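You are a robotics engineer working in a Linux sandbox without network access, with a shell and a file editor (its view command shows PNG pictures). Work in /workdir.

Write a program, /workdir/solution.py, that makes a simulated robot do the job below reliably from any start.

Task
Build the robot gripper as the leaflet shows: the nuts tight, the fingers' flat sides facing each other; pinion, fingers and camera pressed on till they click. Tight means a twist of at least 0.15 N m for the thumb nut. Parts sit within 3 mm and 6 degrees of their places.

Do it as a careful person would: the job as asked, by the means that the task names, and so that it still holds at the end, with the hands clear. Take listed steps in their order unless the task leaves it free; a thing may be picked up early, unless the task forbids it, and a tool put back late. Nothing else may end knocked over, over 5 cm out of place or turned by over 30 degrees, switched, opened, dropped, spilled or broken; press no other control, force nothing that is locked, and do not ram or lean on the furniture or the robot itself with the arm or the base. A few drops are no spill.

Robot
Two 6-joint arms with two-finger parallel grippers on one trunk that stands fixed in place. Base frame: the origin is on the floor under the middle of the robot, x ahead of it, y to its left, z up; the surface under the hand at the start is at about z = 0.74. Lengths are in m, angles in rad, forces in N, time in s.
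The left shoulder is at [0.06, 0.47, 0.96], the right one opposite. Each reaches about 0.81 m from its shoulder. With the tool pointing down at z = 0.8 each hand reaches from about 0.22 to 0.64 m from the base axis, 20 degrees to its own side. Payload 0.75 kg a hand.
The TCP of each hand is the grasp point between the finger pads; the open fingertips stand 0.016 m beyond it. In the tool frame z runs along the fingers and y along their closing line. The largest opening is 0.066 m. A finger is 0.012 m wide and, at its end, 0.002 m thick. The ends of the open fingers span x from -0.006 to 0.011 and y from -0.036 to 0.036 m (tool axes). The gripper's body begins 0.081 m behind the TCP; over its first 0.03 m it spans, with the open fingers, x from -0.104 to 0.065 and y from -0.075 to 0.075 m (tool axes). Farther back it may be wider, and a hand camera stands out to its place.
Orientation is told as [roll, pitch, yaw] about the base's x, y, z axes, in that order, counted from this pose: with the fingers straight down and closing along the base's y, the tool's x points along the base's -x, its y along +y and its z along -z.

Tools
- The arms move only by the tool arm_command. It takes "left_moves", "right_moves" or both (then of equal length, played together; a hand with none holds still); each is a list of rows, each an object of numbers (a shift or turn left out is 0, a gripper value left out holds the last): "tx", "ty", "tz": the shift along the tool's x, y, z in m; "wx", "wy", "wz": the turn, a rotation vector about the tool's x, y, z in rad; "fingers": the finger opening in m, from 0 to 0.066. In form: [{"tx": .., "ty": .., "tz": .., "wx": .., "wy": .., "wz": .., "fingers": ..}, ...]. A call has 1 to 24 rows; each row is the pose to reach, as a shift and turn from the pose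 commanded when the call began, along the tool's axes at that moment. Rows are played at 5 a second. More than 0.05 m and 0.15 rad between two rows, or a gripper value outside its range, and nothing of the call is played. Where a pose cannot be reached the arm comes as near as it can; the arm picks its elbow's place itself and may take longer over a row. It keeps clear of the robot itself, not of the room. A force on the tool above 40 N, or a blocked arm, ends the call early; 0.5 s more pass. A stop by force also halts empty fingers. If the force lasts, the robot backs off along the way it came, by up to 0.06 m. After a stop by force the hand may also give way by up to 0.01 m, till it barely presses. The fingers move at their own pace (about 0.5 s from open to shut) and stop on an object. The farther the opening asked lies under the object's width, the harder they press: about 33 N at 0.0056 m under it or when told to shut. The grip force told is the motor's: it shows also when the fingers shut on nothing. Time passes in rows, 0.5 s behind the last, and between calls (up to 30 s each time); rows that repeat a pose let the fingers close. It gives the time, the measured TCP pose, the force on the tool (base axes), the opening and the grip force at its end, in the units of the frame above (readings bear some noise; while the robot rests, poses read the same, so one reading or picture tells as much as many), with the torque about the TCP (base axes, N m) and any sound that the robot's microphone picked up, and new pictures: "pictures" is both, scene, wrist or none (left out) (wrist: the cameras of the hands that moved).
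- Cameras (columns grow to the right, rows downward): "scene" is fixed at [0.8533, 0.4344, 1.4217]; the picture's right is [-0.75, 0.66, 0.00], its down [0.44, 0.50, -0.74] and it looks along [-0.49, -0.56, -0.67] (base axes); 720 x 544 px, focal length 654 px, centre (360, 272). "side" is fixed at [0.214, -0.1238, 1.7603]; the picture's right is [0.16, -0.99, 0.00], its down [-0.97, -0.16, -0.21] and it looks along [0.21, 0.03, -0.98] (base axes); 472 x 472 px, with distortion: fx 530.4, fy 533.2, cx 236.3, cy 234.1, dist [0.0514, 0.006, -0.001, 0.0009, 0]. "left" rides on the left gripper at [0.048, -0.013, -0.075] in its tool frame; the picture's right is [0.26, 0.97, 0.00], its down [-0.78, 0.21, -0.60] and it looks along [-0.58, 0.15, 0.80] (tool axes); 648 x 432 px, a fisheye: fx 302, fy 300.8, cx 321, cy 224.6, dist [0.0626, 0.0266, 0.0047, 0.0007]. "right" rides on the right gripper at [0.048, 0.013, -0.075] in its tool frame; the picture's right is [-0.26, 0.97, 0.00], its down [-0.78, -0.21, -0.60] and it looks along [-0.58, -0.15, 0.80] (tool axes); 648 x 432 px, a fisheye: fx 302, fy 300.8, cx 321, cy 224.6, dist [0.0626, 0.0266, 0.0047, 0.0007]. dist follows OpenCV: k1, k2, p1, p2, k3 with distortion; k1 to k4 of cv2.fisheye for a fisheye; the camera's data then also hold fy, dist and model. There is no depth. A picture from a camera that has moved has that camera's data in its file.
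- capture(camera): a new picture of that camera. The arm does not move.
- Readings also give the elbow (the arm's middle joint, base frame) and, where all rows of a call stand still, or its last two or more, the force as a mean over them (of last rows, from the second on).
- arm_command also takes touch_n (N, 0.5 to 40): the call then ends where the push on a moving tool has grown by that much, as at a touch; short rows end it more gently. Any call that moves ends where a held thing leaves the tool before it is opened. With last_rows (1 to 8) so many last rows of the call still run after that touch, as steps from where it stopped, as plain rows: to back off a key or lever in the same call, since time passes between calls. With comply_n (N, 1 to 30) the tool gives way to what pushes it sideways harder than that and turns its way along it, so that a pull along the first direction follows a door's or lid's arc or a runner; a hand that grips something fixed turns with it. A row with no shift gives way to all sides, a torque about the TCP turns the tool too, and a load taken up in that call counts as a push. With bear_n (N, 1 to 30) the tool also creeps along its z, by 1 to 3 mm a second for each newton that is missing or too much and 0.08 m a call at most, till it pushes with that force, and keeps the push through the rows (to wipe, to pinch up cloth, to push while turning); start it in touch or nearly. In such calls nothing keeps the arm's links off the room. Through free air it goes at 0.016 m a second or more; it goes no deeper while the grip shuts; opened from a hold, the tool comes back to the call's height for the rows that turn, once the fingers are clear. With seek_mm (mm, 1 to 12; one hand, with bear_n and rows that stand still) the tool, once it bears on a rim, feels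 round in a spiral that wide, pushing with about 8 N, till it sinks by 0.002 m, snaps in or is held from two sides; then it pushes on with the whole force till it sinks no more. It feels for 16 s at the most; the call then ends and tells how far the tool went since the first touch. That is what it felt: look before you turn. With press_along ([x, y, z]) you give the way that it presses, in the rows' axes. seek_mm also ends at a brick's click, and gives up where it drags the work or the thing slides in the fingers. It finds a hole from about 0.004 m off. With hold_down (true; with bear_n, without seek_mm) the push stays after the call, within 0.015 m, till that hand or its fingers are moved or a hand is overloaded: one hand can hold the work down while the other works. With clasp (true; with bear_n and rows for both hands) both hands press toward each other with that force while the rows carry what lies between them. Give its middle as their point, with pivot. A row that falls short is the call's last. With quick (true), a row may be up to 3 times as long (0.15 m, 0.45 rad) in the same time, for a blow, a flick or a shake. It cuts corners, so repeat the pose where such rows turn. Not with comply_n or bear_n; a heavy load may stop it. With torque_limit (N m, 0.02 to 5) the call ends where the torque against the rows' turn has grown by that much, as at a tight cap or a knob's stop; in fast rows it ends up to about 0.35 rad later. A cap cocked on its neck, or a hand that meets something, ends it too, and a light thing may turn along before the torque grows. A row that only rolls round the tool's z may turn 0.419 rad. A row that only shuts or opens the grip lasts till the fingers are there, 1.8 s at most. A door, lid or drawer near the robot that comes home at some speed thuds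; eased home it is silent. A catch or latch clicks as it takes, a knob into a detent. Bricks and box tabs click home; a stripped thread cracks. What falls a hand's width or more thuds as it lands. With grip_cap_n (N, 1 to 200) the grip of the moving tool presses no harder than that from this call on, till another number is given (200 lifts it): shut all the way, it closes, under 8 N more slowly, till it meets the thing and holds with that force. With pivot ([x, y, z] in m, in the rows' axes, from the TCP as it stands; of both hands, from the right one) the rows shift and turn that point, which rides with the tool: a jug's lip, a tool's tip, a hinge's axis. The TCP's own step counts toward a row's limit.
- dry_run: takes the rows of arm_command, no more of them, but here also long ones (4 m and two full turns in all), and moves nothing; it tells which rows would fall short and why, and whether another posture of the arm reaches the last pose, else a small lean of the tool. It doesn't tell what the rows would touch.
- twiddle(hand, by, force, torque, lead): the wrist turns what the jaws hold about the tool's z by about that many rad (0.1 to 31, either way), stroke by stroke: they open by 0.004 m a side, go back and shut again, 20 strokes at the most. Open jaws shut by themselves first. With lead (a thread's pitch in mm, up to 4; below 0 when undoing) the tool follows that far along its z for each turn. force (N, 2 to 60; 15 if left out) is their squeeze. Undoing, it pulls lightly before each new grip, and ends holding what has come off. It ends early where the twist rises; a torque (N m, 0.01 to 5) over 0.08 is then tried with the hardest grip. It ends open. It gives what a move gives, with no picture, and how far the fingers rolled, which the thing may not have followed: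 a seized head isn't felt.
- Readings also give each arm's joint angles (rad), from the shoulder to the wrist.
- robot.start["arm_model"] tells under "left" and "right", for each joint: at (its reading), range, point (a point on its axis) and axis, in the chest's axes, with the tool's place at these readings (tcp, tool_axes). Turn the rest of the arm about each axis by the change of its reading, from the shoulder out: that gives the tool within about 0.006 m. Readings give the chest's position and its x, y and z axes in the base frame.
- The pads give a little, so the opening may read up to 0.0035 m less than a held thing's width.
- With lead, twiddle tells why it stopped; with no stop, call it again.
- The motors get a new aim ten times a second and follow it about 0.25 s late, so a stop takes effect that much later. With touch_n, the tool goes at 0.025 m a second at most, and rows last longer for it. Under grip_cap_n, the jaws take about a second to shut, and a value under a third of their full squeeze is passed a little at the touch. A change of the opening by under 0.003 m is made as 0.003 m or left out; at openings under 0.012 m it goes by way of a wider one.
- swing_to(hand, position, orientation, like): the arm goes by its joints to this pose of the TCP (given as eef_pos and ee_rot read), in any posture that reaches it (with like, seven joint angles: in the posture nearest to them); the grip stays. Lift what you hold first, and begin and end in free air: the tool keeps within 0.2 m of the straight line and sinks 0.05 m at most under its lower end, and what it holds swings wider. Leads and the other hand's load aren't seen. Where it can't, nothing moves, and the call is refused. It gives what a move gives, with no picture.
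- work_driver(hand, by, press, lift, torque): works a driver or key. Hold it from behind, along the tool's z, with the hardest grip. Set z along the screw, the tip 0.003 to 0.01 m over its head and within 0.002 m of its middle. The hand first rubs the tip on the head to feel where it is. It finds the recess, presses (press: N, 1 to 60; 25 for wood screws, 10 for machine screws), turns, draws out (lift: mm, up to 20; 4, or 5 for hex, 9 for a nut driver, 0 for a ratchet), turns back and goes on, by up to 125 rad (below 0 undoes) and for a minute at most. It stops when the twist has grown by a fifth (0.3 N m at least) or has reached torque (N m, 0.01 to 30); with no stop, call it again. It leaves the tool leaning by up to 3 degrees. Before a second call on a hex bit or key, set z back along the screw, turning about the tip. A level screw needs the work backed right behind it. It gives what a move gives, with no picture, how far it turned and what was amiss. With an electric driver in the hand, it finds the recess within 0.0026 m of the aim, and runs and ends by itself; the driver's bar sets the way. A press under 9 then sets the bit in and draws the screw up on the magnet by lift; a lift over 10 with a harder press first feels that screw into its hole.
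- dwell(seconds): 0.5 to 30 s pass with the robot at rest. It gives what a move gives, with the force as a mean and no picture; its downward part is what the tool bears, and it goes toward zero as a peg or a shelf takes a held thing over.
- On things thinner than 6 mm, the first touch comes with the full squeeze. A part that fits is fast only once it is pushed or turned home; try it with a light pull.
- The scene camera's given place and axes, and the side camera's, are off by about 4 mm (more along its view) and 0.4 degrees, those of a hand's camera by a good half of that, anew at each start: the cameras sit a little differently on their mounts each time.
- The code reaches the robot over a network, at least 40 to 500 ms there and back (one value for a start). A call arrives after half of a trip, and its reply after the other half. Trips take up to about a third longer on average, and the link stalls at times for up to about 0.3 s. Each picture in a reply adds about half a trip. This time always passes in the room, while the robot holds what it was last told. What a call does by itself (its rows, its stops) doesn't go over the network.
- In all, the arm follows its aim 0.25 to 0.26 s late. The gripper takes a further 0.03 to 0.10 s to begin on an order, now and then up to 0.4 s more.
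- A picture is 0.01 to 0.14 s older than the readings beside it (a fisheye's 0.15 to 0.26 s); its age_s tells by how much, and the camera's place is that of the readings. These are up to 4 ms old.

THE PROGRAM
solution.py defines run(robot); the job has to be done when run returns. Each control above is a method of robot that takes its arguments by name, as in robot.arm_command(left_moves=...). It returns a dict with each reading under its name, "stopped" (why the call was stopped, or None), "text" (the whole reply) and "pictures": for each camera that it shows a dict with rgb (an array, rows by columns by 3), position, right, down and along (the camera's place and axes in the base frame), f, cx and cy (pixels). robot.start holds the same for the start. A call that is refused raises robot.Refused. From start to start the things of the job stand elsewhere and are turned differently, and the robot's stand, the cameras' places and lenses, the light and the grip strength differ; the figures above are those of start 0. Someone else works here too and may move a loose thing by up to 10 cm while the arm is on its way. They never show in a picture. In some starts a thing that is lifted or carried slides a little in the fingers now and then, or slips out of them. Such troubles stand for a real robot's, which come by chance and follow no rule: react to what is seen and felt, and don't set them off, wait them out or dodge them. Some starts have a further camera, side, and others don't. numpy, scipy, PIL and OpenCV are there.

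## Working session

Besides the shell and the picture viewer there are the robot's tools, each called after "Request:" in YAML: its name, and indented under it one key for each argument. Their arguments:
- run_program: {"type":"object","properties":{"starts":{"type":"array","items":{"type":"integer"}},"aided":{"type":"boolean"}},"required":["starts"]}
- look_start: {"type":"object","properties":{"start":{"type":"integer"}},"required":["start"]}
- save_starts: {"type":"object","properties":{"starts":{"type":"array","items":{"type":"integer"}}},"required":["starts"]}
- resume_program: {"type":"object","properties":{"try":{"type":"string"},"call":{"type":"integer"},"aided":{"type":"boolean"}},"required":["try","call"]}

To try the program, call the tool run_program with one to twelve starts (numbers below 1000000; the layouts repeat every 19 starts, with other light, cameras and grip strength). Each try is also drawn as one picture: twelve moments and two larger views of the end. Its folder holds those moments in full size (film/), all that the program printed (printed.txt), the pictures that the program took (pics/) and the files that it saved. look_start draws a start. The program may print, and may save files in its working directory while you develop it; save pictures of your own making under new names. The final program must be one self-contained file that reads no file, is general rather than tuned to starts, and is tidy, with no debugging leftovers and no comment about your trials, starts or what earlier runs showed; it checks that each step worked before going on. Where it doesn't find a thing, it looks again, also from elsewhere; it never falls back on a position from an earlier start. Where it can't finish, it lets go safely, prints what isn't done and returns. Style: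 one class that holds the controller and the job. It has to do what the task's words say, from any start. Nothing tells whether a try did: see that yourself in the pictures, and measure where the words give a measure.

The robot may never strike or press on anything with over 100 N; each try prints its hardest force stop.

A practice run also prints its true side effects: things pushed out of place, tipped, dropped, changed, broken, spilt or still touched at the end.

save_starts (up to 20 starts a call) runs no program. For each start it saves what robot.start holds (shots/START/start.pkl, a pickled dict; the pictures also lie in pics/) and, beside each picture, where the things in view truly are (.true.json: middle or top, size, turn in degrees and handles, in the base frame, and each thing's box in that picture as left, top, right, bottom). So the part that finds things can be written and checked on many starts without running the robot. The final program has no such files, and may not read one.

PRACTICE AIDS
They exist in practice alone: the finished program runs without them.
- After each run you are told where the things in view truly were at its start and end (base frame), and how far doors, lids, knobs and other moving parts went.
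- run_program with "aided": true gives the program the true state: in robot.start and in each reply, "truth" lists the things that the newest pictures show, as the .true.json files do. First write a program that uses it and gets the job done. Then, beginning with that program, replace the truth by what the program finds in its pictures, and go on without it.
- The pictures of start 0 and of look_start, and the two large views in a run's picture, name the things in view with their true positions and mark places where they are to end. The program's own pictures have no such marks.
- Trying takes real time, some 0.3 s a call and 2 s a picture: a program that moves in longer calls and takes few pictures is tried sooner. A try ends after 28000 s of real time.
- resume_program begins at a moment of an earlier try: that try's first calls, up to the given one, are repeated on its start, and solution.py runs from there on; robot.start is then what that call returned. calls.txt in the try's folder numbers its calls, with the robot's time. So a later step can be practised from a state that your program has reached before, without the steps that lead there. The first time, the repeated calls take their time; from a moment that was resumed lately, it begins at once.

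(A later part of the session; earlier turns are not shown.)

```bash
cd /workdir; cat src/j_nut.py src/k_job.py dev/exp.py; ls dev
```

```text
from i_fit import *


class Nuts(Fitter):

    # ------------------------------------------------------------ the thumb nuts

    def can_turn_at(self, arm, tool, things, opening):
        q = backward(arm.shoulder, tool)
        return np.isfinite(strain(arm, q)) and q[2] > 0.5 and self.clearance(arm, tool, opening, things, False) > MM

    def arc(self, arm, tool, centre, things, opening, most):
        """Tool poses on a clockwise turn about an upright axis, as far as the hand can go."""
        poses = []
        while len(poses) < most:
            following = nudged(tool, np.r_[0, 0, 0, -UP * STROKE_STEP * (len(poses) + 1)], centre)
            if not self.can_turn_at(arm, following, things, opening):
                break
            poses.append(following)
        return poses

    def start_nut(self, arm, job):
        """Set a nut on its stud and turn it till the thread holds it against a light pull."""
        step, things = job.step, self.obstacles()
        centre = move(self.base @ shift(UP * step.depth) @ step.place, (0, 0, 0))

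        def merit(place):
            tool = self.base @ shift(UP * step.depth) @ place @ inverse(arm.load.hold)
            if not self.can_turn_at(arm, tool, things, NUT_OPENING):
                return -np.inf
            high = backward(arm.shoulder, shift(UP * 0.015) @ tool)
            return STROKE_STEP * len(self.arc(arm, tool, centre, things, arm.load.width, 14)) - 3 * strain(arm, high)

        job.place = job.goal = max([job.place] + list(step.place @ job.kind.alike), key=merit)
        self.approach(arm, job)
        for aside in itertools.islice(self.likely_spots(job), 16):
            off = self.land(arm, job, aside, step.depth + 0.007, step.depth - 0.004)
            start, poses = arm.tool, []
            if np.hypot(*(off[:2] - aside)) < 1.6 * MM:
                poses = self.arc(arm, start, (start @ arm.load.hold)[:3, 3], things, arm.load.width, 18)
                self.follow(arm, backward(arm.shoulder, shift(-UP * 0.003) @ np.array([start] + poses)), rest=1, pictures='wrist')
                off = self.observe(arm, job)
            seated, base = arm.tool, job.base
            self.glide(arm, shift(UP * 0.005) @ seated, 0.002, rest=1, pictures='wrist')
            pulled = self.observe(arm, job)
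            self.note('pull', job, off, pulled, (arm.tool - seated)[2, 3], len(poses))
            job.base = base
            if pulled[2] - off[2] < 0.5 * (arm.tool - seated)[2, 3] or (arm.tool - seated)[2, 3] < 1.5 * MM:
                self.glide(arm, shift(-UP * MM) @ seated, 0.002, rest=1)
                step.turned = STROKE_STEP * len(poses)
                return self.leave(arm, job)
            job.misses.append(off[:2])
            self.follow(arm, backward(arm.shoulder, shift(UP * 0.007) @ np.array(poses[::-1] + [start])))
        raise Trouble('the nut does not take on its stud')

    def best_stroke(self, centre, things):
        """The arm, and its first tool pose, for the longest turn of a nut whose middle is at a point."""
        options = []
        for arm, tilt in itertools.product(self.arms, (0, 0.2, -0.2, 0.35, -0.35, 0.5, -0.5, 0.65, -0.65, 0.8, -0.8)):
            if any(merit > 4.5 * (1 - 0.5 * abs(tilt)) for merit, _, _ in options):
                continue
            turns = [rot_z(-a) @ DOWN @ rot_y(tilt) for a in np.arange(0, 2 * np.pi, STROKE_STEP)]
            tools = [pose(R, centre - R @ PADS) for R in turns]
            free = [self.can_turn_at(arm, tool, things, NUT_OPENING) for tool in tools]
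            for i, tool in enumerate(tools):
                if free[i] and not free[i - 1]:
                    length = STROKE_STEP * ((free[i:] + free[:i]).index(False) - 1)
                    options.append((min(length, 4.5) * (1 - 0.5 * abs(tilt)) - 0.1 * arm.parked, arm, tool))
        if not options or max(merit for merit, _, _ in options) < 0.3:
            raise Trouble('no hand can turn the nut')
        return max(options, key=lambda option: option[0])[1:]

    def twist_felt(self, arm):
        """The clockwise twist that the hand puts on what it holds, by how far its last joint trails the command."""
        return STIFFNESS[5] * (self.lag(arm)[5] - FRICTION[5]) / -arm.tool[2, 2]

    def tighten(self, step):
        """Turn a nut that has taken on its stud down, stroke by stroke, till it holds a firm twist."""
        things = self.obstacles(step.part)
        arm, first = self.best_stroke(move(self.base @ step.place, UP * (NUT_GRIP + 0.003)), things)
        first = inverse(self.base @ step.place @ shift(UP * (NUT_GRIP + 0.003))) @ first
        view = self.look_from(arm, self.base @ step.place @ shift(UP * 0.03) @ first @ shift((0, 0, -0.015)), fingers=NUT_OPENING)
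        base, poses = self.sight_assembly(view, self.base), []
        base = shift(move(base, step.place[:3, 3]) - move(self.base, step.place[:3, 3])) @ self.base
        while step.turned < 14 * 2 * np.pi:
            seat = base @ step.place @ shift(UP * (NUT_GRIP + max(0, NUT_RUN - 0.9 * PITCH * step.turned / (2 * np.pi))))
            if poses:
                back = [M for M in poses[::-1] if angle_of(M @ inverse(poses[0])) > STROKE_STEP / 2]
                self.follow(arm, backward(arm.shoulder, np.array(back + [seat @ first] * 2)))
            elif not self.come_down(arm, seat @ first):
                raise Trouble('the hand met something beside the nut')
            self.work_fingers(arm, 0)
            if not 0.016 < arm.opening < 0.0235:
                self.work_fingers(arm, NUT_OPENING)
                raise Trouble('the fingers did not close on the nut as they should')
            poses = [seat @ first] + self.arc(arm, seat @ first, seat[:3, 3], things, NUT_OPENING, 40)
            done, step.done = self.stroke(arm, poses)
            step.turned += STROKE_STEP * done
            self.note('stroke', step, arm, done, len(poses))
            self.relax(arm)
            self.work_fingers(arm, NUT_OPENING)
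            if step.done:
                self.glide(arm, arm.tool @ shift((0, 0, -0.035)), rest=1, pictures='wrist')
                return self.check_part(self.hand_view(arm), step.part, base)
            poses = poses[:done + 1]
        raise Trouble('the nut does not get tight')

    def stroke(self, arm, poses):
        """Turn a gripped nut through some tool poses; gives how many steps it went, and whether it is tight."""
        path, done = backward(arm.shoulder, shift(-UP * 0.003) @ np.array(poses)), 0
        while done < len(path) - 1:
            stopped = self.send(arm, self.aims_along(arm, path[done + 1:], rest=1), torque_limit=0.16)
            done = max(done + 1, int(np.argmin(np.abs(path - arm.q).max(1))))
            self.note('turned', arm, stopped, self.twist_felt(arm))
            if stopped or self.twist_felt(arm) > 0.12:
                q, way = arm.q, (path[done] - path[done - 1]) / STROKE_STEP
                q[:5] = (path[done] + way * (q - path[done])[5] / way[5])[:5]
                for k in range(1, 9):
                    self.follow(arm, [q + way * 0.025 * i for i in (2 * k - 1, 2 * k)], rest=1)
                    self.note('creep', arm, k, self.twist_felt(arm))
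                    if self.twist_felt(arm) > TIGHT:
                        return done, True
                done = min(len(path) - 1, done + 3)
        return done, False
from j_nut import *


class Job(Nuts):

    # ------------------------------------------------------------ the job

    def recover(self):
        """Get the hands clear and empty after a step went wrong."""
        for arm in self.arms:
            if not arm.parked:
                if not arm.load and arm.opening < 0.004:
                    self.work_fingers(arm, 0.012)
                self.glide(arm, self.raised(arm, arm.tool, 0.035) if arm.load else arm.tool @ shift((0, 0, -0.035)))
            if arm.load:
                self.stow(arm)

    def take_step(self, step):
        if not step.part:
            self.fit_part(step)
        if step.name == 'nut':
            self.tighten(step)
        step.done = True

    def persist(self, action, *arguments):
        """Try something till it works, with the hands cleared after each failure."""
        troubled = False
        for _ in range(10):
            try:
                if troubled:
                    self.recover()
                action(*arguments)
                return True
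            except Trouble as trouble:
                self.note('trouble', trouble)
                troubled = True
        return False

    def build(self):
        if self.base is None:
            self.persist(self.calibrate)
            self.persist(self.survey)
            self.note('ready')
        for step in self.steps:
            if not step.done:
                if not self.persist(self.take_step, step):
                    break
                self.note('done', step)
        for arm in self.arms:
            self.park(arm)
import sys; sys.path.insert(0,'/workdir/dev')
from dbg import *
import dbg,traceback,resource
cv2.setNumThreads(1)
Top=[v for v in vars(dbg._top).values() if isinstance(v,type) and issubclass(v,Core)]; Top=max(Top,key=lambda c:len(c.__mro__))
class Proxy:
    def __init__(s,r,n=0): s.r,s.n,s.start,s.Refused=r,n,r.start,r.Refused
    def __getattr__(s,k):
        f=getattr(s.r,k)
        def g(*a,**kw):
            s.n+=1
            try: r=f(*a,**kw)
            except s.Refused as e: open('calls.log','a').write('%d %s REFUSED %s\n'%(s.n,k,e)); raise
            if 'text' in r:
                t=[l for l in r['text'].split('\n') if l and not l.startswith(('left_','right_','chest','time_s','right joints allow','left joints allow'))]
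                open('calls.log','a').write('%d %.1f %s %s\n'%(s.n,r.get('time_s',0),k,t or ''))
            return r
        return g
def r1(x,k=1e3): return (np.asarray(x)*k).round(1)
class Dev(Top):
    pic=0; hp=0
    def hand_view(s,arm,picture=None):
        v=Top.hand_view(s,arm,picture); v.rgb=np.asarray(s.reply['pictures'][arm.name]['rgb']); return v
    def shot(s,tag,view,groups,camera=None,**k):
        s.pic+=1
        try: cv2.imwrite('%03d_%s.jpg'%(s.pic,tag),overlay(view,groups,camera,**k)[...,::-1],[1,88])
        except Exception as e: s.say('no shot',e)
        return '#%d'%s.pic
    def say(s,*a):
        t=' '.join(str(x) for x in ('[%d %.0f]'%(s.robot.n,s.reply['time_s']),*a)); open('log.txt','a').write(t+'\n')
    def heard(s):
        return sorted(set(l[:70] for l in s.reply['text'].split('\n') if l and not l.startswith(('left_','right_','chest','time','right joints allow','left joints allow','Pictures','pictures')))) or ''
    def rel(s,p): return (move(inverse(s.base)@p.pose,p.kind.shape.middle)*1e3).round()
    def asm(s,b): return [(sh,b@N) for sh,N in [(s.base_shape,np.eye(4))]+s.fitted(0)+s.fitted(1)+s.fitted(-1)]
    def lg(s,arm): return ((s.lag(arm)-leads(arm,arm.q)[0])*1e3).round().astype(int)
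    def note(s,tag,*a):
        if tag=='inspect': v,p,r=a; s.say(tag,p.kind.name,'%.2f rival %.2f tilt %.0f'%(p.score,r,np.degrees(np.arccos(np.clip(p.pose[2,2],-1,1)))),s.rel(p),s.shot(tag,v,[[(p.kind.shape,p.pose)]]))
        elif tag=='anchor': s.say(tag,a[0].name,a[0].anchored,s.lg(a[0]))
        elif tag=='base': s.say(tag,'%.2f %d'%(a[1].support,a[1].count))
        elif tag=='geometry': s.geo='rms %.2f'%np.sqrt(np.mean(a[1]**2))
        elif tag=='survey': s.say(tag,len(a[0]))
        elif tag=='ready': s.say(tag,s.geo,pr(s.base).round(1),len(s.parts),[(p.kind.name,round(p.score,2)) for p in s.parts if p.score<0.75]); s.save('ready')
        elif tag=='open end': s.say(tag,'%.2f'%a[1],a[2])
        elif tag=='move': p,P=a; s.say('MOVE',p.kind.name,P.arm.name,'final' if P.final else 'down',[round(np.degrees(np.arccos(min(1,-(M@P.grip)[2,2])))) for M in (p.pose,P.place)],'elbow',[round(backward(P.arm.shoulder,M@P.grip)[2],2) for M in (p.pose,P.place)],'w %.0f'%(P.width*1e3),r1(move(P.grip,PADS)))
        elif tag=='hover': v,f,p=a; s.say(tag,'%.2f'%f.score,pr(inverse(p.pose)@f.pose).round(1),s.shot(tag,v,[[(f.kind.shape,f.pose)]]))
        elif tag=='down': s.say(tag,pr(inverse(a[1])@a[0].tool).round(1))
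        elif tag=='shut': s.say(tag,a[0].name,pr(inverse(a[1])@a[0].tool).round(1),'open %.1f of %.1f'%(a[0].opening*1e3,a[2].width*1e3),s.reply[a[0].name+'_grip_force'])
        elif tag=='hold': v,arm,f=a; c=contrast(v,arm.mount,arm.load.kind.shape,f.pose,arm.load.kind.colour); s.say(' ',tag,'sup %.2f n %d in %.2f'%(f.support,f.count,c.inside),pr(inverse(arm.load.hold)@f.pose).round(1),s.shot(tag,v,[[(arm.load.kind.shape,f.pose)]],arm.mount))
        elif tag=='assembly':
            v,f,g=a; L=v.arm.load; s.last_asm=f.support
            s.say(' ',tag,'sup %.2f n %d'%(f.support,f.count),pr(inverse(s.base)@f.pose).round(1),s.shot(tag,v,[s.asm(f.pose)]+([[(L.kind.shape,v.tool@L.hold)]] if L else [])))
        elif tag=='slider': v,b,k,f,B=a; s.say(' ',tag,k,'sup %.2f n %d'%(f.support,f.count),r1(move(f.pose,B[-1][1][:3,3])-B[-1][1][:3,3]),r1(turn_vector(f.pose[:3,:3]),57.3),s.shot(tag,v,[[(sh,b@f.pose@N) for sh,N in B]]))
        elif tag=='try': job,e,arm,aside=a; s.say('TRY',job.step.name,job.landings,r1(e[:2]),'aim',r1(aside),'z %.1f'%((e[2]-job.step.depth)*1e3),r1(e[3:],57.3),'enc %.1f'%(arm.tool[2,3]*1e3),'Fz',arm.force[2],'bias',r1(job.bias[:3]),s.heard())
        elif tag=='sink': s.say('SINK','left %.1f'%(a[2]*1e3),'F',a[1].force,s.lg(a[1]),s.heard())
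        elif tag=='press': s.say('PRESS',a[2],'dz %.1f'%(a[3]*1e3),'F',a[1].force,s.heard())
        elif tag=='home': job,e,arm=a; s.say('HOME',r1(e[:3]),r1(e[3:],57.3),'F',arm.force,'snap' in s.sounds)
        elif tag=='line': s.say('LINE',r1(a[0]))
        elif tag=='pull': job,o,p,dz,n=a; s.say('PULL',r1(o[:3]),r1(p[:3]),'rise %.1f'%(dz*1e3),n)
        elif tag=='turned': s.say(' ',tag,(a[1] or '')[:60],'twist %.2f'%a[2],s.lg(a[0]),a[0].force,s.reply[a[0].name+'_wrist_torque'])
        elif tag=='creep': s.say(' ',tag,a[1],'twist %.2f'%a[2],'q5 %.3f'%a[0].q[5],s.lg(a[0]),s.reply[a[0].name+'_wrist_torque'],'%.1f'%(a[0].opening*1e3),s.heard())
        elif tag=='stroke': st,arm,d,n=a; s.say('STROKE',arm.name,'tilt %.0f'%np.degrees(np.arccos(min(1,-arm.tool[2,2]))),d,'of',n-1,'turns %.2f'%(st.turned/6.283),st.done,'%.1f'%(arm.opening*1e3))
        elif tag=='placed':
            v,p,f,b=a; s.say('PLACED',p.kind.name,'sup %.2f n %d'%(f.support,f.count),r1((f.pose-p.goal)[:3,3]),r1(turn_vector(f.pose[:3,:3]@p.goal[:3,:3].T),57.3),s.shot(tag,v,[[(p.kind.shape,b@f.pose)]]))
        elif tag=='fetched': s.job=a[2]; s.cur=a[1]; s.save('held%d'%s.no(a[0]))
        elif tag=='trouble':
            s.say('TROUBLE',a[0]); s.troubles=getattr(s,'troubles',0)+1
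            if s.troubles>s.most_troubles: raise SystemExit
        elif tag=='done': s.say('DONE',s.no(a[0]),a[0].name,'cpu %.0f'%time.process_time(),'mem',resource.getrusage(0).ru_maxrss//1024); s.save('done%d'%s.no(a[0])); s.after(s.no(a[0]))
        elif tag=='log': s.say(*a)
    most_troubles=8; last=99
    def after(s,i):
        if i>=s.last: raise SystemExit
    def no(s,st): return [x is st for x in s.steps].index(True)
    def save(s,name):
        r,rep=s.robot,s.reply; s.robot=None; s.reply={k:v for k,v in rep.items() if k!='pictures'}
        G={k:v.grips for k,v in s.kit.items()}
        for k in s.kit.values(): k.grips=None
        pickle.dump((r.n,s.__dict__),open('ck_%s.pkl'%name,'wb')); s.robot,s.reply=r,rep; s.say('ck',name,r.n)
        for k,v in s.kit.items(): v.grips=G[k]
def restore(robot,path,cls=Dev):
    n,d=pickle.load(open(path,'rb')); c=cls.__new__(cls); c.__dict__.update(d); c.robot=Proxy(robot,n)
    for k,v in make_kit().items(): c.kit[k].__dict__.update(v.__dict__)
    for a,b in zip(c.steps,steps_of_leaflet()): a.depth=b.depth
    c.troubles=0
    if 'time_s' in robot.start: c.take_readings(robot.start)
    return c
def load_ck(path):
    n,d=pickle.load(open(path,'rb')); c=Dev.__new__(Dev); c.__dict__.update(d); return c
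def guarded(c,f):
    try: f()
    except SystemExit: pass
    except Exception: c.say('CRASH',traceback.format_exc()); print('CRASH',traceback.format_exc()[-300:])
    print('done',sum(s.done for s in c.steps),'troubles',getattr(c,'troubles',0))
__pycache__
ba0.py
cal.pkl
cal.py
cal2.py
cal3.py
cal4.py
col1.py
col2.py
crops.py
dbg.py
dims.py
exp.py
f1.py
f2.py
f3.py
f4.py
fg0.py
fg1.npy
fg1.py
fg2.pkl
fg2.py
fg3.pkl
fg3.py
fx.py
geo.py
id1.py
lf.py
lib.py
parts.py
plot.py
sheet.py
t_close.py
t_dim.py
t_hold.py
t_mount.py
t_p2.py
t_pad.py
t_pad2.py
t_plan.py
t_sag.py
t_show.py
t_stock.py
t_z.py
top.py
```

View /workdir/start0/pics/000_scene.png

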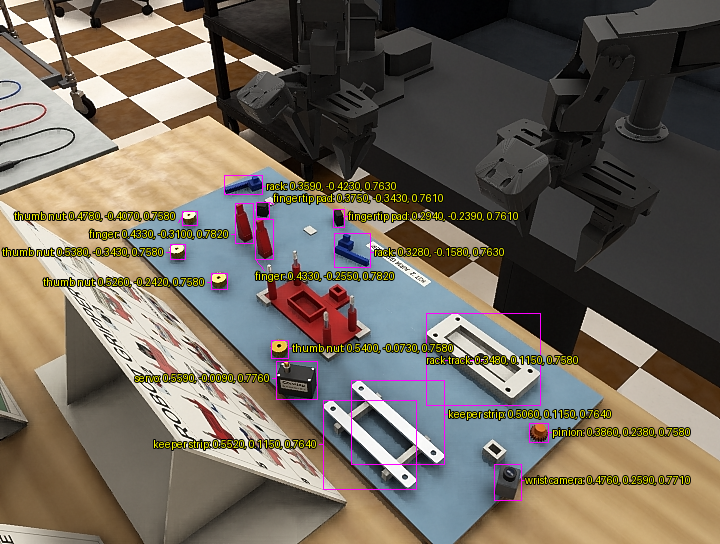

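```bash
cd /workdir; cat dev/dbg.py dev/sheet.py; ls runs/033_start0 | grep -v jpg | head -70; grep -v '^\[[0-9 ]*\]  ' runs/033_start13/log.txt | grep -v 'ck \|anchor\|base ' | cut -c1-170 | head -150
```

```text
import sys,os,pickle,time,copy
sys.path.insert(0,'/workdir/src'); sys.path.insert(0,'/workdir/dev')
import glob,importlib
_top=importlib.import_module(sorted(os.path.basename(f)[:-3] for f in glob.glob('/workdir/src/?_*.py'))[-1]); globals().update({k:v for k,v in vars(_top).items() if not k.startswith('__')})
import lib
np.set_printoptions(precision=2,suppress=True,linewidth=200)
def pr(M): return twist_of(M)*[1000,1000,1000,57.3,57.3,57.3]
def overlay(view,groups,camera=None,k=2,crop=True,pad=25,g=0.75):
    camera=view.camera if camera is None else camera
    rgb=view.rgb if hasattr(view,'rgb') else view.image.astype('u1'); P=[]
    for n,bodies in enumerate(groups):
        p=[project(view.lens,move(inverse(camera),x[2])) for x in seen_pieces(bodies,np.eye(4),view,camera,(),None)]
        P.append(np.vstack(p) if p else np.zeros((0,2)))
    a,b=np.zeros(2,int),np.array(rgb.shape[1::-1])
    if crop and len(P[0]): a=np.maximum(P[0].min(0).astype(int)-pad,0); b=P[0].max(0).astype(int)+pad
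    im=lib.up(rgb[a[1]:b[1],a[0]:b[0]],k,g)
    for p,c in zip(P,[(0,255,0),(255,0,255),(0,255,255)]*9):
        for q in (p-a+0.5)*k-0.5: cv2.circle(im,tuple(int(round(t*16)) for t in q),9,c,-1,cv2.LINE_AA,4)
    return np.ascontiguousarray(im[::-1,::-1])
def show(ims,n,f='/workdir/tmp/a.png',W=1600):
    g=lib.grid(ims,n)
    if g.shape[1]>W: g=cv2.resize(g,None,fx=W/g.shape[1],fy=W/g.shape[1],interpolation=cv2.INTER_AREA)
    lib.save(f,g)

NAMES={'servo':'servo','rack track':'track','rack':'rack','keeper strip':'keeper','fingertip pad':'pad','pinion':'pinion','finger':'finger','thumb nut':'nut','wrist camera':'camera'}
class FakeRobot:
    def __init__(s,n): s.start=pickle.load(open(f'/workdir/shots/{n%19}/start.pkl','rb'))
def truth_of(n):
    out={}
    for f in glob.glob(f'/workdir/shots/{n%19}/pics/*.true.json'):
        for t in __import__('json').load(open(f))['things']:
            if t['name'] in NAMES: out[(t['name'],tuple(t['centre']))]=t
    return list(out.values())
def compare(parts,truth):
    for t in truth:
        c=[p for p in parts if p.kind.name==NAMES[t['name']]]
        d=[(move(p.pose,p.kind.shape.middle)-t['centre'])*1e3 for p in c]
        if not c or min(np.linalg.norm(x) for x in d)>15: print('   MISSING',t['name'],t['centre'],t['tilt']); continue
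        i=np.argmin([np.linalg.norm(x) for x in d]); p=c[i]; tilt=np.degrees(np.arccos(p.pose[2,2]))
        bad=abs(tilt-t['tilt'])>8 and not(p.kind.name=='keeper' and tilt>170)
        if bad or p.score<0.7 or np.linalg.norm(d[i])>9: print('  ',p.kind.name,'score %.2f sup %.2f'%(p.score,p.support),d[i].round(),'tilt %.0f true %.0f'%(tilt,t['tilt']))

def pack(v):
    return dict(png=cv2.imencode('.png',v.raw)[1],lens=v.lens,camera=v.camera,gain=v.gain,arm=v.arm.name,mount=v.arm.mount,tool=v.tool,opening=v.opening,read=v.read)
def unpack(d):
    raw=cv2.imdecode(d['png'],1)
    return Rec(rgb=raw,image=cv2.GaussianBlur(raw.astype('f4'),(0,0),0.7),lens=d['lens'],camera=d['camera'],gain=d['gain'],tool=d['tool'],opening=d['opening'],mount=d['mount'],name=d['arm'],
               covers=[(JAW,inverse(d['mount'])@N,0.7*MM) for N in jaw_poses(d['opening'])])
import sys; sys.path.insert(0,'/workdir/dev')
from dbg import *
d=sys.argv[1]; d=d if '/' in d else sorted(glob.glob('/workdir/runs/'+d.replace(':','_start')+('' if ':' in d else '*')))[-1]
fs=sorted(glob.glob(d+'/[0-9][0-9][0-9]_*.jpg')); sel=sys.argv[2].split(','); S=int(sys.argv[3]) if len(sys.argv)>3 else 400
def want(f):
    b=os.path.basename(f); n=int(b[:3])
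    for s in sel:
        if s[0].isdigit():
            a=s.split('-')
            if int(a[0])<=n<=int(a[-1]): return True
        elif s in b: return True
ims=[]
for f in [f for f in fs if want(f)][-24:]:
    im=cv2.imread(f)[...,::-1]; k=S/max(im.shape[:2]); im=cv2.resize(im,None,fx=k,fy=k,interpolation=cv2.INTER_AREA); cv2.putText(im,os.path.basename(f)[:-4],(2,12),0,0.45,(255,0,0)); ims.append(im)
show(ims,min(len(ims),1600//S))
calls.log
calls.txt
ck_done0.pkl
ck_done1.pkl
ck_done10.pkl
ck_done11.pkl
ck_done12.pkl
ck_done13.pkl
ck_done14.pkl
ck_done15.pkl
ck_done2.pkl
ck_done3.pkl
ck_done4.pkl
ck_done5.pkl
ck_done6.pkl
ck_done7.pkl
ck_done8.pkl
ck_done9.pkl
ck_held0.pkl
ck_held1.pkl
ck_held10.pkl
ck_held11.pkl
ck_held12.pkl
ck_held13.pkl
ck_held14.pkl
ck_held15.pkl
ck_held2.pkl
ck_held3.pkl
ck_held4.pkl
ck_held5.pkl
ck_held6.pkl
ck_held7.pkl
ck_held8.pkl
ck_held9.pkl
ck_ready.pkl
film
film.png
log.txt
pics
printed.txt
solution.py
[31 113] survey 10
[31 113] ready rms 0.69 [460.7 -98.8 749.3   0.    0.    0.1] 16 []
[32 121] inspect servo 0.97 rival 0.88 tilt 0 [-112.    8.   25.] #1
[32 121] MOVE servo right final [0, 0] elbow [np.float64(1.32), np.float64(0.96)] w 24 [ 0.  0. 23.]
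[33 125] hover 1.02 [ 1.1 -1.1  0.1 -0.5  0.2  0.3] #2
[34 127] down [1.6 0.4 1.1 0.  0.3 0.1]
[35 129] down [-2.4 -0.5 -1.   0.  -0.1 -0.1]
[36 131] down [ 2.3 -0.8  3.2  0.2  0.4 -0.1]
[36 131] TROUBLE the hand met something beside the servo
[38 135] inspect servo 1.01 rival 0.92 tilt 0 [-111.    9.   25.] #3
[38 135] MOVE servo right final [0, 0] elbow [np.float64(1.34), np.float64(0.93)] w 24 [ 0.  0. 23.]
[40 143] hover 1.00 [0.1 0.  0.2 0.4 0.  0.4] #4
[41 146] down [ 0.1 -0.9 -0.3  0.1  0.2  0.4]
[42 147] shut right [ 0.  -0.   0.5  0.3 -0.   0. ] open 22.8 of 24.0 32.7
[45 156] TRY servo 1 [-2.  -0.1] aim [0. 0.] z 2.5 [-0.1  0.2 -0.1] enc 804.5 Fz 1.8 bias [1.5 0.1 2. ] 
[46 160] TRY servo 2 [2.5 0.8] aim [0. 0.] z 0.0 [-0.  -0.3 -0.1] enc 801.7 Fz 5.7 bias [ 0.2 -0.4  2. ] 
[47 163] TRY servo 3 [ 0.3 -0.1] aim [0. 0.] z -2.8 [-0.2  0.2  0. ] enc 799.3 Fz 2.7 bias [ 0.1 -0.4  2. ] 
[49 167] SINK left -0.4 F [-0.4  0.   6.7] [ 2 20  6  2 -5  0] 
[50 169] PRESS 10 dz -0.1 F [-1.6 -0.6  8.1] 
[51 170] HOME [0.3 0.5 1.1] [-0.1  0.1 -0. ] F [-7.9 -6.5 -0.2] False
[54 175] PLACED servo sup 0.65 n 340 [-0.4  0.1  1.3] [ 0.6  0.6 -0.7] #17
[54 175] DONE 0 servo cpu 29 mem 182
[58 195] hover 1.13 [-0.2  0.5  0.2  0.1  0.3  0. ] #20
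[59 198] down [ 0.5 -0.5 -0.2  0.2 -0.2 -0.2]
[60 199] shut left [ 1.1 -0.1  1.   0.1 -0.1 -0.1] open 58.8 of 60.0 32.7
[68 222] hover 1.11 [-0.1 -1.4  0.1 -0.1  0.2  0. ] #24
[69 224] down [ 0.6 -0.7  0.2 -0.1  0.1 -0. ]
[70 226] shut right [ 0.7 -0.4  0.5 -0.2  0.1 -0. ] open 58.8 of 60.0 33.0
[78 245] SINK left -0.3 F [2.4 2.7 9.7] [ 1 21  5 -1 -3  2] 
[79 247] PRESS 10 dz -0.1 F [5.5 6.3 9.4] 
[80 248] HOME [0.4 0.2 0.6] [ 0.2 -0.4  0. ] F [-2.8 -2.5 -0.2] False
[85 261] inspect pinion 0.92 rival 0.66 tilt 0 [ -6. 227.   8.] #36
[85 261] MOVE pinion left final [37, 38] elbow [np.float64(0.89), np.float64(0.69)] w 13 [ 0.  0. 13.]
[86 272] hover 0.95 [-2.2  0.8 -0.7  0.5 -0.4 -0. ] #37
[87 274] down [ 0.4 -0.1 -0.3 -0.1  0.1  0.3]
[88 276] shut left [ 0.5 -0.4  0.8 -0.  -0.   0.2] open 15.6 of 13.0 33.0
[91 286] TRY pinion 1 [-0.4 -0.1] aim [0. 0.] z 1.0 [ 0.3 -0.   0.2] enc 830.4 Fz 1.4 bias [0.3 0.2 3.2] 
[92 290] TRY pinion 2 [ 0.6 -0.5] aim [0. 0.] z -1.1 [-0.1 -0.  -0.3] enc 828.0 Fz 5.4 bias [-0.1  0.5  3.2] 
[93 293] TRY pinion 3 [ 0.7 -0.6] aim [-0.2  0. ] z -0.9 [-0.4 -0.3 -0.2] enc 828.4 Fz 4.0 bias [-0.5  0.8  3.2] 
[94 296] TRY pinion 4 [ 0.3 -0.4] aim [-0.2  0.2] z -1.9 [-0.  -0.4 -0.1] enc 826.1 Fz 2.0 bias [-0.6  1.   3.2] 
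[95 300] TRY pinion 5 [-0.4  0.7] aim [-0.2  0.2] z -0.3 [ 0.  -0.1  0.2] enc 828.6 Fz 5.9 bias [-0.6  0.8  3.2] 
[96 303] TRY pinion 6 [ 1.2 -0. ] aim [-0.2  0. ] z -0.3 [0.  0.  0.1] enc 829.0 Fz 5.5 bias [-1.   0.8  3.2] 
[97 307] TRY pinion 7 [-0.8  0.4] aim [-0.5  0. ] z -0.4 [-0.2 -0.2  0.2] enc 828.8 Fz 6.3 bias [-1.   0.7  3.2] 
[98 310] TRY pinion 8 [-1.6  0.2] aim [-0.2  0. ] z -0.3 [-0.  -0.1  0.3] enc 828.5 Fz 5.9 bias [-0.5  0.7  3.2] 
[99 314] TRY pinion 9 [-0.   0.4] aim [-0.2  0. ] z -0.2 [ 0.1 -0.   0. ] enc 828.7 Fz 5.6 bias [-0.6  0.5  3.2] 
[100 317] TRY pinion 10 [-0.  -1.3] aim [-0.5 -0.5] z -0.9 [-0.1 -0.1 -0.1] enc 828.4 Fz 4.1 bias [-0.7  0.8  3.2] 
[101 320] TRY pinion 11 [ 0.5 -0. ] aim [-0.5 -0.2] z -0.3 [-0.5 -0.2 -0.2] enc 828.8 Fz 5.7 bias [-1.1  0.6  3.2] 
[102 324] TRY pinion 12 [-0.2 -0.6] aim [-0.5 -0.5] z -0.4 [-0.2  0.  -0.1] enc 828.8 Fz 4.9 bias [-1.2  0.6  3.2] 
[103 327] TRY pinion 13 [-0.9  0.3] aim [-0.8 -0.2] z -0.3 [ 0.  -0.   0.1] enc 828.7 Fz 6.1 bias [-1.2  0.5  3.2] 
[104 331] TRY pinion 14 [0.1 0.4] aim [0.5 0.8] z -0.3 [ 0.  -0.2  0.1] enc 828.8 Fz 4.3 bias [-1.   0.6  3.2] 
[105 334] TRY pinion 15 [-2. -0.] aim [-0.8 -0.5] z -0.3 [0.1 0.2 0. ] enc 828.7 Fz 6.9 bias [-0.6  0.4  3.2] 
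[106 337] TRY pinion 16 [-0.4 -0.9] aim [-0.8 -0.5] z -0.3 [ 0.2 -0.  -0. ] enc 828.8 Fz 4.8 bias [-0.7  0.5  3.2] 
[107 341] TRY pinion 17 [-0.   0.7] aim [0.5 1. ] z -0.5 [-0.4 -0.1 -0. ] enc 828.8 Fz 6.4 bias [-0.4  0.5  3.2] 
[108 344] TRY pinion 18 [0.6 1.8] aim [0.8 0.8] z -0.4 [ 0.1 -0.1 -0.1] enc 829.2 Fz 5.7 bias [-0.3  0.2  3.2] 
[109 348] TRY pinion 19 [-0.2  1.8] aim [0.8 0.8] z -0.5 [0.2 0.2 0. ] enc 828.9 Fz 6.7 bias [-0.1 -0.1  3.2] 
[110 351] TRY pinion 20 [-0.2 -0.8] aim [-0.8 -0.5] z -2.6 [-0.  -0.2 -0.1] enc 826.0 Fz 3.3 bias [-0.4  0.1  3.2] 
[111 353] SINK left 0.4 F [ 1.  -0.6  5.8] [ 1 23  6 -1  3  4] 
[112 355] PRESS 14 dz -0.9 F [ 5.1 -7.5 12.4] 
[113 357] PRESS 21 dz -1.9 F [ 4.9 -7.5 18.8] ['heard: snap']
[114 358] HOME [-0.6  0.3 -0.7] [-0.5 -0.   0. ] F [ 7.  -9.1  0.6] True
[117 363] PLACED pinion sup 0.67 n 161 [ 0.6 -0.8 -0.8] [ 0.1 -0.3 -0. ] #84
[117 363] DONE 2 pinion cpu 48 mem 253
[120 377] hover 1.05 [-0.8  0.2 -0.3  0.2  2.4  0.1] #86
[121 380] down [ 1.6  1.  -0.7 -0.2  0.4 -0.1]
[122 382] down [-0.1 -0.4 -0.9 -0.1  0.1  0. ]
[123 383] shut right [-0.7  0.   0.1 -0.2  0.1  0. ] open 19.2 of 20.0 33.1
[130 406] SINK left -0.8 F [2.1 1.4 7.7] [ 0 17 11  2 -9 -1] 
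[131 408] PRESS 10 dz -0.1 F [-2.8 -2.5 10.6] 
[132 409] HOME [-0.4  0.7 -0.1] [ 0.  -0.6 -0.1] F [-2.8 -2.9 -0.3] False
[132 409] LINE 0.7
[138 428] hover 0.99 [-0.7  0.2 -0.5  0.3  2.1 -0.4] #99
[139 430] down [ 0.2  0.1 -0.5  0.3 -0.1  0.1]
[140 431] shut right [ 0.   0.3 -0.3  0.2 -0.3  0.1] open 19.2 of 20.0 33.7
[147 454] SINK left -0.4 F [1.7 2.3 9.1] [-1 19 12  0 -6  3] 
[148 456] PRESS 10 dz 0.0 F [2.3 2.3 8.7] 
[149 457] HOME [0.1 1.7 2.3] [ 0.1 -0.8  0.1] F [-0.7  0.  -0.3] False
[149 457] LINE 1.7
[150 459] LINE 2.8
[151 461] LINE 1.4
[152 463] LINE 1.0
[159 480] inspect keeper 0.87 rival 0.59 tilt 0 [ 43. 215.  14.] #119
[159 480] MOVE keeper left down [0, 0] elbow [np.float64(0.73), np.float64(0.65)] w 15 [0.  0.  3.5]
[160 491] hover 0.95 [-0.3 -1.1 -0.2  0.5 -0.4 -0. ] #120
[161 493] down [-1.2  2.   1.7 -0.5 -0.1  0.1]
[162 495] down [ 1.9 -1.4 -1.   0.2 -0.   0. ]
[163 497] down [-1.7  1.2  3.8 -0.5 -0.1  0. ]
[163 497] TROUBLE the hand met something beside the keeper
[165 501] inspect keeper 1.04 rival 0.49 tilt 0 [ 89. 215.  13.] #121
[165 501] MOVE keeper left down [7, 8] elbow [np.float64(0.6), np.float64(0.83)] w 15 [ 0.  15.   3.5]
[166 507] hover 0.85 [-0.3 -0.2 -0.   0.   0.  -0.1] #122
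[167 510] down [ 0.1 -0.6 -1.4 -0.   0.1  0.2]
[168 512] down [ 0.2 -0.2  1.6 -0.1  0.  -0.3]
[169 513] down [-0.4  0.2  0.9 -0.   0.   0. ]
[170 515] shut left [ 0.8 -0.6  1.3  0.1  0.   0.1] open 13.8 of 15.0 32.9
[177 536] inspect keeper 0.97 rival 0.83 tilt 14 [-113.   66.   -2.] #125
[179 545] inspect keeper 0.94 rival 0.64 tilt 14 [-113.   67.   -0.] #126
[179 545] MOVE keeper right final [13, 8] elbow [np.float64(0.97), np.float64(1.09)] w 15 [ 0. 48.  5.]
[180 555] hover 0.80 [ 0.4 -0.4 -0.1 -2.1 -0.2  1.1] #127
[181 557] down [ 0.5 -1.2 -2.1  0.1  0.3 -0.1]
[182 559] down [-0.3 -0.2 -1.8 -0.   0.  -0. ]
[183 561] down [-0.3 -0.2 -2.   0.1  0.1 -0.4]
[184 562] shut right [-0.2 -2.4 -3.1  0.4  0.5 -0.3] open 0.0 of 15.0 26.2
[185 564] TROUBLE the fingers did not close on the keeper as they should
[187 569] inspect keeper 0.91 rival 0.51 tilt 13 [-105.   63.   11.] #128
[187 569] MOVE keeper right final [13, 0] elbow [np.float64(0.7), np.float64(0.74)] w 15 [0.  0.  3.5]
[189 580] hover 0.76 [ 3.3  1.5 -1.9  0.  -0.1 -1. ] #129
[190 583] down [0.3 0.8 0.4 0.1 0.1 0.2]
[191 584] shut right [0.  0.5 0.8 0.1 0.3 0.1] open 0.0 of 15.0 26.2
[192 585] TROUBLE the fingers did not close on the keeper as they should
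[194 590] inspect keeper 0.98 rival 0.71 tilt 0 [ 43. 215.  14.] #130
[194 590] MOVE keeper left down [0, 0] elbow [np.float64(0.71), np.float64(1.18)] w 15 [0.  0.  3.5]
[196 603] hover 0.94 [ 0.7  0.1  0.1  0.  -0.1 -0.5] #131
[197 606] down [ 1.2 -1.2  0.2  0.2  0.1 -0.2]
[198 607] down [ 1.3 -0.4  1.8  0.3  0.3  0.2]
[199 609] down [-3.4  1.3 -1.7 -0.2 -0.   0. ]
[199 609] TROUBLE the hand met something beside the keeper
[201 614] inspect keeper 0.89 rival 0.83 tilt 13 [-111.   60.   -4.] #132
[203 622] inspect keeper 0.95 rival 0.69 tilt 14 [-114.   64.    1.] #133
[203 622] MOVE keeper right final [14, 8] elbow [np.float64(1.1), np.float64(1.07)] w 15 [  0. -48.   5.]
[204 632] hover 0.97 [ 0.8  4.5 -3.   4.4 -0.2  0.2] #134
[205 635] down [ 1.4 -3.  -6.2  0.1  0.2  0.2]
[205 635] TROUBLE the hand met something beside the keeper
[209 647] inspect keeper 0.86 rival 0.60 tilt 0 [ 43. 215.  14.] #135
[209 647] MOVE keeper left down [8, 8] elbow [np.float64(0.85), np.float64(1.31)] w 15 [0.  0.  3.5]
[210 655] hover 0.86 [-0.3 -0.3  0.   0.1  0.   0. ] #136
[211 658] down [-0.   0.8  0.8 -0.2 -0.  -0. ]
[212 659] shut left [-1.6  0.3  0.8 -0.3 -0.2  0.1] open 13.8 of 15.0 32.9
[218 671] inspect keeper 1.04 rival 0.63 tilt 0 [-125.  149.    2.] #139
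[218 671] MOVE keeper right final [7, 8] elbow [np.float64(0.73), np.float64(0.86)] w 15 [0.  0.  3.5]
[220 684] hover 1.07 [-0.8 -0.4 -1.3  0.3 -1.4  0.1] #140
[221 687] down [-2.7 -0.9 -1.7  0.2 -0.2 -0.2]
[222 688] down [ 0.1 -0.6 -2.1  0.1 -0.3  0.1]
[223 690] down [ 0.9  0.3 -1.9  0.2 -0.2  0.1]
[224 692] shut right [-0.9  1.6 -1.9  0.2 -0.3  0.1] open 13.8 of 15.0 33.3
[227 700] TRY keeper 1 [-0.3  1.5] aim [0. 0.] z 5.5 [-0.2 -0.5 -0.5] enc 840.3 Fz 2.3 bias [ 0.1 -0.9 -0. ] 
[228 704] TRY keeper 2 [-0.8 -0.2] aim [0. 0.] z -6.1 [-0.2  0.  -0.2] enc 829.1 Fz 1.8 bias [ 0.6 -0.8 -0. ] 
[229 706] SINK left 1.9 F [-1.5 -0.6  2.8] [-1 14  7  2 -2 -2] 
[230 707] HOME [-0.2  0.4  2.3] [-0.  -0.3 -0.1] F [5.6 4.5 0.6] False
[233 712] PLACED keeper sup 0.89 n 180 [ 0.1  0.5 -0.4] [ 0.3 -0.  -0. ] #151
[233 712] DONE 5 keeper cpu 99 mem 253
[244 753] survey 9
[245 758] inspect keeper 0.94 rival 0.85 tilt 5 [-113.   65.    4.] #152
[246 764] inspect keeper 0.96 rival 0.83 tilt 0 [-113.   65.    3.] #153
[246 764] MOVE keeper right final [0, 0] elbow [np.float64(1.06), np.float64(1.0)] w 15 [0.  0.  3.5]
[248 779] hover 0.99 [-1.1  0.6 -1.6 -0.4 -0.  -0.4] #154
[249 782] down [ 0.2  0.9 -0.2  0.1  0.1 -0.2]
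[250 783] shut right [-0.2  0.1 -0.1  0.1  0.2  0. ] open 13.8 of 15.0 32.7
[253 793] TRY keeper 1 [ 0.  -0.6] aim [0. 0.] z 3.2 [0.6 0.2 0.2] enc 838.0 Fz 2.4 bias [-0.   0.4  1.4] 
[254 796] TRY keeper 2 [-0.3  0.9] aim [0. 0.] z -2.2 [0.4 0.1 0.5] enc 832.3 Fz 10.5 bias [ 0.1 -0.2  1.4] 
[255 800] TRY keeper 3 [-0.5 -1.1] aim [ 0.  -0.2] z -4.7 [ 0.1  0.5 -0.1] enc 830.4 Fz 3.1 bias [0.3 0.2 1.4] 
```

```bash
cd /workdir; for s in 0 10 13 15; do echo == $s; grep -E 'TRY nut|PULL|TROUBLE|MOVE nut|PLACED nut' runs/033_start$s/log.txt | sed 's/np.float64//g' | cut -c1-150; done | head -150
```

```text
== 0
[213 583] MOVE nut right final [15, 15] elbow [(0.54), (0.75)] w 22 [ 0.  0. 10.]
[221 615] TRY nut 1 [ 0.2 -0.1] aim [0. 0.] z 7.3 [ 0.9 -1.3 -0.3] enc 842.4 Fz 2.6 bias [-0.2  0.  -1.9] 
[222 618] TRY nut 2 [0.  0.6] aim [0. 0.] z -0.1 [-0.  -1.   0.4] enc 836.5 Fz 9.9 bias [-0.2  0.2 -1.9] 
[224 622] PULL [0.5 0.6 6.1] [0.2 0.3 6.1] rise 2.7 4
[314 856] PLACED nut sup 0.76 n 155 [-1.5  0.5  1.4] [ 0.1  0.1 -0.3] #184
[315 860] MOVE nut right final [0, 0] elbow [(1.06), (0.99)] w 22 [ 0.  0. 10.]
[322 880] TRY nut 1 [ 0.5 -0.1] aim [0. 0.] z 5.4 [-0.1  0.5  0.2] enc 844.6 Fz 2.4 bias [-0.4  0.1 -0.4] 
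[323 882] TRY nut 2 [-0.4  0.3] aim [0. 0.] z 0.3 [-0.4  0.2 -0.1] enc 838.8 Fz 7.4 bias [-0.3 -0.  -0.4] 
[325 888] PULL [0.6 0.8 6.8] [0.5 0.8 6.8] rise 1.6 15
[387 1070] PLACED nut sup 0.79 n 150 [0.2 0.2 0.6] [ 0.6 -0.1 -0.2] #200
[388 1072] MOVE nut right final [7, 8] elbow [(1.1), (0.73)] w 22 [ 0.  0. 10.]
[395 1097] TRY nut 1 [-1.8 -1.9] aim [0. 0.] z 3.8 [ 0.1 -0.2  0.2] enc 842.4 Fz 1.7 bias [1.4 1.5 0.9] 
[396 1100] TRY nut 2 [1.2 2.2] aim [0. 0.] z 0.4 [ 0.7 -0.8 -0.3] enc 838.4 Fz 10.4 bias [0.8 0.4 0.9] 
[397 1102] PULL [1.2 2.2 7.8] [ 1.2  2.3 10.7] rise 3.7 0
[399 1106] TRY nut 3 [-0.9 -0.7] aim [0. 0.] z -0.2 [ 0.4 -0.1  0.2] enc 838.5 Fz 7.7 bias [1.1 0.6 0.9] 
[401 1112] PULL [0.  0.2 6.7] [-0.1 -0.3  6.5] rise 2.6 15
[463 1298] PLACED nut sup 0.76 n 147 [ 0.4 -0.4  1. ] [-0.4 -0.1 -0.4] #220
[464 1302] MOVE nut right final [0, 0] elbow [(1.58), (1.21)] w 22 [ 0.  0. 10.]
[471 1325] TRY nut 1 [ 0.8 -0.6] aim [0. 0.] z 4.2 [0.  0.1 0.6] enc 842.4 Fz 3.3 bias [-0.7  0.5  0.6] 
[472 1328] TRY nut 2 [-0.1  0.5] aim [0. 0.] z -0.6 [-0.4  0.4 -0.6] enc 836.9 Fz 12.6 bias [-0.6  0.2  0.6] 
[474 1334] PULL [0.2 0.1 5.4] [0.1 0.1 5.4] rise 1.8 15
[531 1510] PLACED nut sup 0.74 n 147 [0.2 0.4 0.8] [0.1 0.6 0.3] #236
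[589 1640] TROUBLE the finger sits badly in the fingers
== 10
[75 249] TROUBLE the pinion cannot reach its place as it is held
[193 578] TROUBLE no grip takes the nut to its place
[195 586] MOVE nut left final [30, 30] elbow [(0.48), (1.16)] w 22 [ 0.  0. 10.]
[203 611] TRY nut 1 [-0.3  1.3] aim [0. 0.] z 3.1 [-0.1  1.4 -0.3] enc 845.3 Fz 2.9 bias [ 0.  -1.   1.7] 
[204 614] TRY nut 2 [-0.6  0. ] aim [0. 0.] z -1.1 [ 0.2  0.7 -0. ] enc 840.7 Fz 6.7 bias [ 0.2 -1.   1.7] 
[206 621] PULL [0.5 0.5 5.9] [0.2 0.3 5.6] rise 1.7 15
[285 853] PLACED nut sup 0.81 n 153 [0.3 1.  1.1] [ 0.2 -0.2  0.2] #130
[288 867] MOVE nut right final [30, 30] elbow [(0.86), (0.76)] w 22 [ 0.  0. 10.]
[295 890] TRY nut 1 [ 0.4 -0.5] aim [0. 0.] z -1.2 [-0.5  1.   0.1] enc 840.0 Fz 0.8 bias [-0.2  1.   5. ] 
[296 894] TRY nut 2 [-0.6 -1.3] aim [0. 0.] z -0.4 [ 0.5 -0.9 -0.8] enc 840.1 Fz 3.0 bias [0.2 1.8 5. ] 
[298 900] PULL [-1.6 -0.6  6.9] [-1.6 -0.6  6.9] rise 1.0 9
[428 1222] PLACED nut sup 0.76 n 153 [-0.9 -0.9  0.7] [ 0.3 -0.4  0.1] #147
[430 1232] MOVE nut right down [14, 15] elbow [(0.87), (0.78)] w 22 [ 0.  0. 10.]
[439 1259] MOVE nut left final [0, 0] elbow [(0.92), (0.73)] w 22 [ 0.  0. 10.]
[445 1279] TROUBLE the nut slipped out of the fingers
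[450 1292] TROUBLE no grip takes the nut to its place
[454 1308] TROUBLE no grip takes the nut to its place
[467 1355] MOVE nut left final [0, 0] elbow [(0.92), (0.73)] w 22 [ 0.  0. 10.]
[476 1387] TRY nut 1 [-0.3 -0.6] aim [0. 0.] z 4.4 [ 0.2 -0.7 -0.6] enc 846.2 Fz 2.2 bias [0.2 0.5 0.5] 
[477 1391] TRY nut 2 [-0.4 -0.5] aim [0. 0.] z -0.4 [-0.1 -0.3  0. ] enc 841.4 Fz 8.8 bias [0.5 0.8 0.5] 
[479 1398] PULL [-0.  -0.5  6.5] [-0.1 -0.6  6.7] rise 3.3 18
[536 1583] PLACED nut sup 0.79 n 147 [0.4 0.1 0.7] [ 0.2 -0.5  0.1] #174
[539 1594] TROUBLE no grip takes the nut to its place
[543 1608] TROUBLE no grip takes the nut to its place
[547 1622] TROUBLE no grip takes the nut to its place
[561 1676] TROUBLE no grip takes the nut to its place
== 13
[36 131] TROUBLE the hand met something beside the servo
[163 497] TROUBLE the hand met something beside the keeper
[185 564] TROUBLE the fingers did not close on the keeper as they should
[192 585] TROUBLE the fingers did not close on the keeper as they should
[199 609] TROUBLE the hand met something beside the keeper
[205 635] TROUBLE the hand met something beside the keeper
[262 817] TROUBLE no grip takes the nut to its place
[264 824] MOVE nut right final [15, 15] elbow [(0.86), (0.78)] w 22 [ 0.  0. 10.]
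[273 857] TRY nut 1 [-0.7 -0.2] aim [0. 0.] z 5.3 [ 0.7 -1.1 -0.1] enc 841.6 Fz 2.2 bias [0.8 0.1 0. ] 
[274 860] TRY nut 2 [-0.1  0.3] aim [0. 0.] z -0.9 [ 0.  -1.6 -0.4] enc 835.3 Fz 8.3 bias [1. 0. 0.] 
[276 864] PULL [0.2 0.1 6.8] [-0.5  0.1  6.1] rise 1.4 3
[365 1106] PLACED nut sup 0.77 n 153 [-1.5  0.4  1.5] [0.4 0.2 0.3] #185
[366 1110] MOVE nut right final [0, 0] elbow [(1.58), (1.01)] w 22 [ 0.  0. 10.]
[374 1131] TRY nut 1 [-1.2  0.1] aim [0. 0.] z 3.9 [-0.   0.1  0.1] enc 845.5 Fz 3.5 bias [ 1.  -0.1  0.8] 
[375 1134] TRY nut 2 [-0.8 -0.2] aim [0. 0.] z -0.7 [-0.1 -0.  -0.1] enc 840.6 Fz 9.7 bias [ 1.3 -0.   0.8] 
[377 1141] PULL [-0.1  0.1  6.8] [-0.1  0.3  6.8] rise 2.8 15
[432 1324] PLACED nut sup 0.77 n 150 [0.2 0.4 1.2] [ 0.3 -0.6  0.2] #201
[435 1335] MOVE nut right final [7, 8] elbow [(1.99), (0.76)] w 22 [ 0.  0. 10.]
[442 1360] TRY nut 1 [-1.3 -1.1] aim [0. 0.] z 3.3 [ 0.7 -0.3  0.2] enc 841.9 Fz 2.5 bias [1.1 0.9 1.4] 
[443 1363] TRY nut 2 [-0.6 -0.5] aim [0. 0.] z -1.5 [-0.2 -0.   0.1] enc 837.5 Fz 9.0 bias [1.3 1.2 1.4] 
[445 1370] PULL [-0.4  0.1  6. ] [-0.2 -0.2  5.6] rise 2.1 16
[501 1552] PLACED nut sup 0.81 n 150 [0.1 0.1 0.5] [ 0.2  0.5 -0. ] #218
[503 1562] TROUBLE no grip takes the nut to its place
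[507 1576] TROUBLE no grip takes the nut to its place
== 15
[201 529] MOVE nut right down [22, 22] elbow [(0.75), (1.28)] w 22 [ 0.  0. 10.]
[207 542] TROUBLE the nut slipped out of the fingers
[210 548] MOVE nut right down [0, 0] elbow [(1.13), (0.94)] w 22 [ 0.  0. 10.]
[221 573] MOVE nut left final [7, 8] elbow [(0.97), (0.69)] w 22 [ 0.  0. 10.]
[231 610] TRY nut 1 [-3.   2.2] aim [0. 0.] z 2.2 [-0.1  0.   0.1] enc 838.6 Fz 2.5 bias [ 2.4 -1.7  2.3] 
[232 613] TRY nut 2 [-0.6 -0. ] aim [0. 0.] z -1.4 [-0.2 -0.2 -0. ] enc 835.6 Fz 7.6 bias [ 2.7 -1.8  2.3] 
[234 616] PULL [-0.5  0.2  5.9] [-0.6  0.2  5.8] rise 0.3 3
[323 858] PLACED nut sup 0.80 n 153 [-0.6  0.5  0.9] [0.7 0.6 0.2] #171
[326 870] MOVE nut right final [7, 8] elbow [(0.76), (0.67)] w 22 [ 0.  0. 10.]
[334 889] TRY nut 1 [0.1 0.5] aim [0. 0.] z 4.8 [0.1 0.  0.3] enc 841.9 Fz 2.2 bias [ 0.1 -0.3  0.5] 
[335 892] TRY nut 2 [ 1.  -0.3] aim [0. 0.] z -0.5 [ 0.1 -1.1 -0.2] enc 835.9 Fz 5.6 bias [-0.2 -0.2  0.5] 
[337 896] PULL [ 0.9 -0.3  7.3] [-3.7  1.9 12.3] rise 9.2 4
[339 901] TRY nut 3 [1.2 0.4] aim [-0.2  0. ] z -0.1 [ 1.6 -0.7 -1.6] enc 842.7 Fz 12.7 bias [-0.8 -0.4  0.5] 
[341 906] PULL [0.5 0.3 6.4] [ 0.8  0.1 14.3] rise 8.0 2
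[343 910] TRY nut 4 [-2.  -2.9] aim [-0.2  0. ] z -0.2 [ 2.8 -0.6 -2.2] enc 840.8 Fz 12.8 bias [-0.2  0.6  0.5] 
[344 912] PULL [-2.  -2.9  7.2] [-1.  -2.  10.8] rise 5.6 0
[346 916] TRY nut 5 [-0.7 -3.5] aim [-0.2  0. ] z -0.3 [ 1.9  0.4 -1.5] enc 840.9 Fz 12.3 bias [-0.   1.8  0.5] 
[347 918] PULL [-0.7 -3.5  7.1] [-0.3 -3.7 10.5] rise 6.8 0
[359 946] TROUBLE the fingers did not close on the nut as they should
[364 957] TROUBLE the hand met something beside the nut
[370 968] TROUBLE the fingers did not close on the nut as they should
[375 977] TROUBLE the fingers did not close on the nut as they should
[382 990] TROUBLE the fingers did not close on the nut as they should
[389 1003] TROUBLE the fingers did not close on the nut as they should
[395 1015] TROUBLE the fingers did not close on the nut as they should
[400 1024] TROUBLE the fingers did not close on the nut as they should
```

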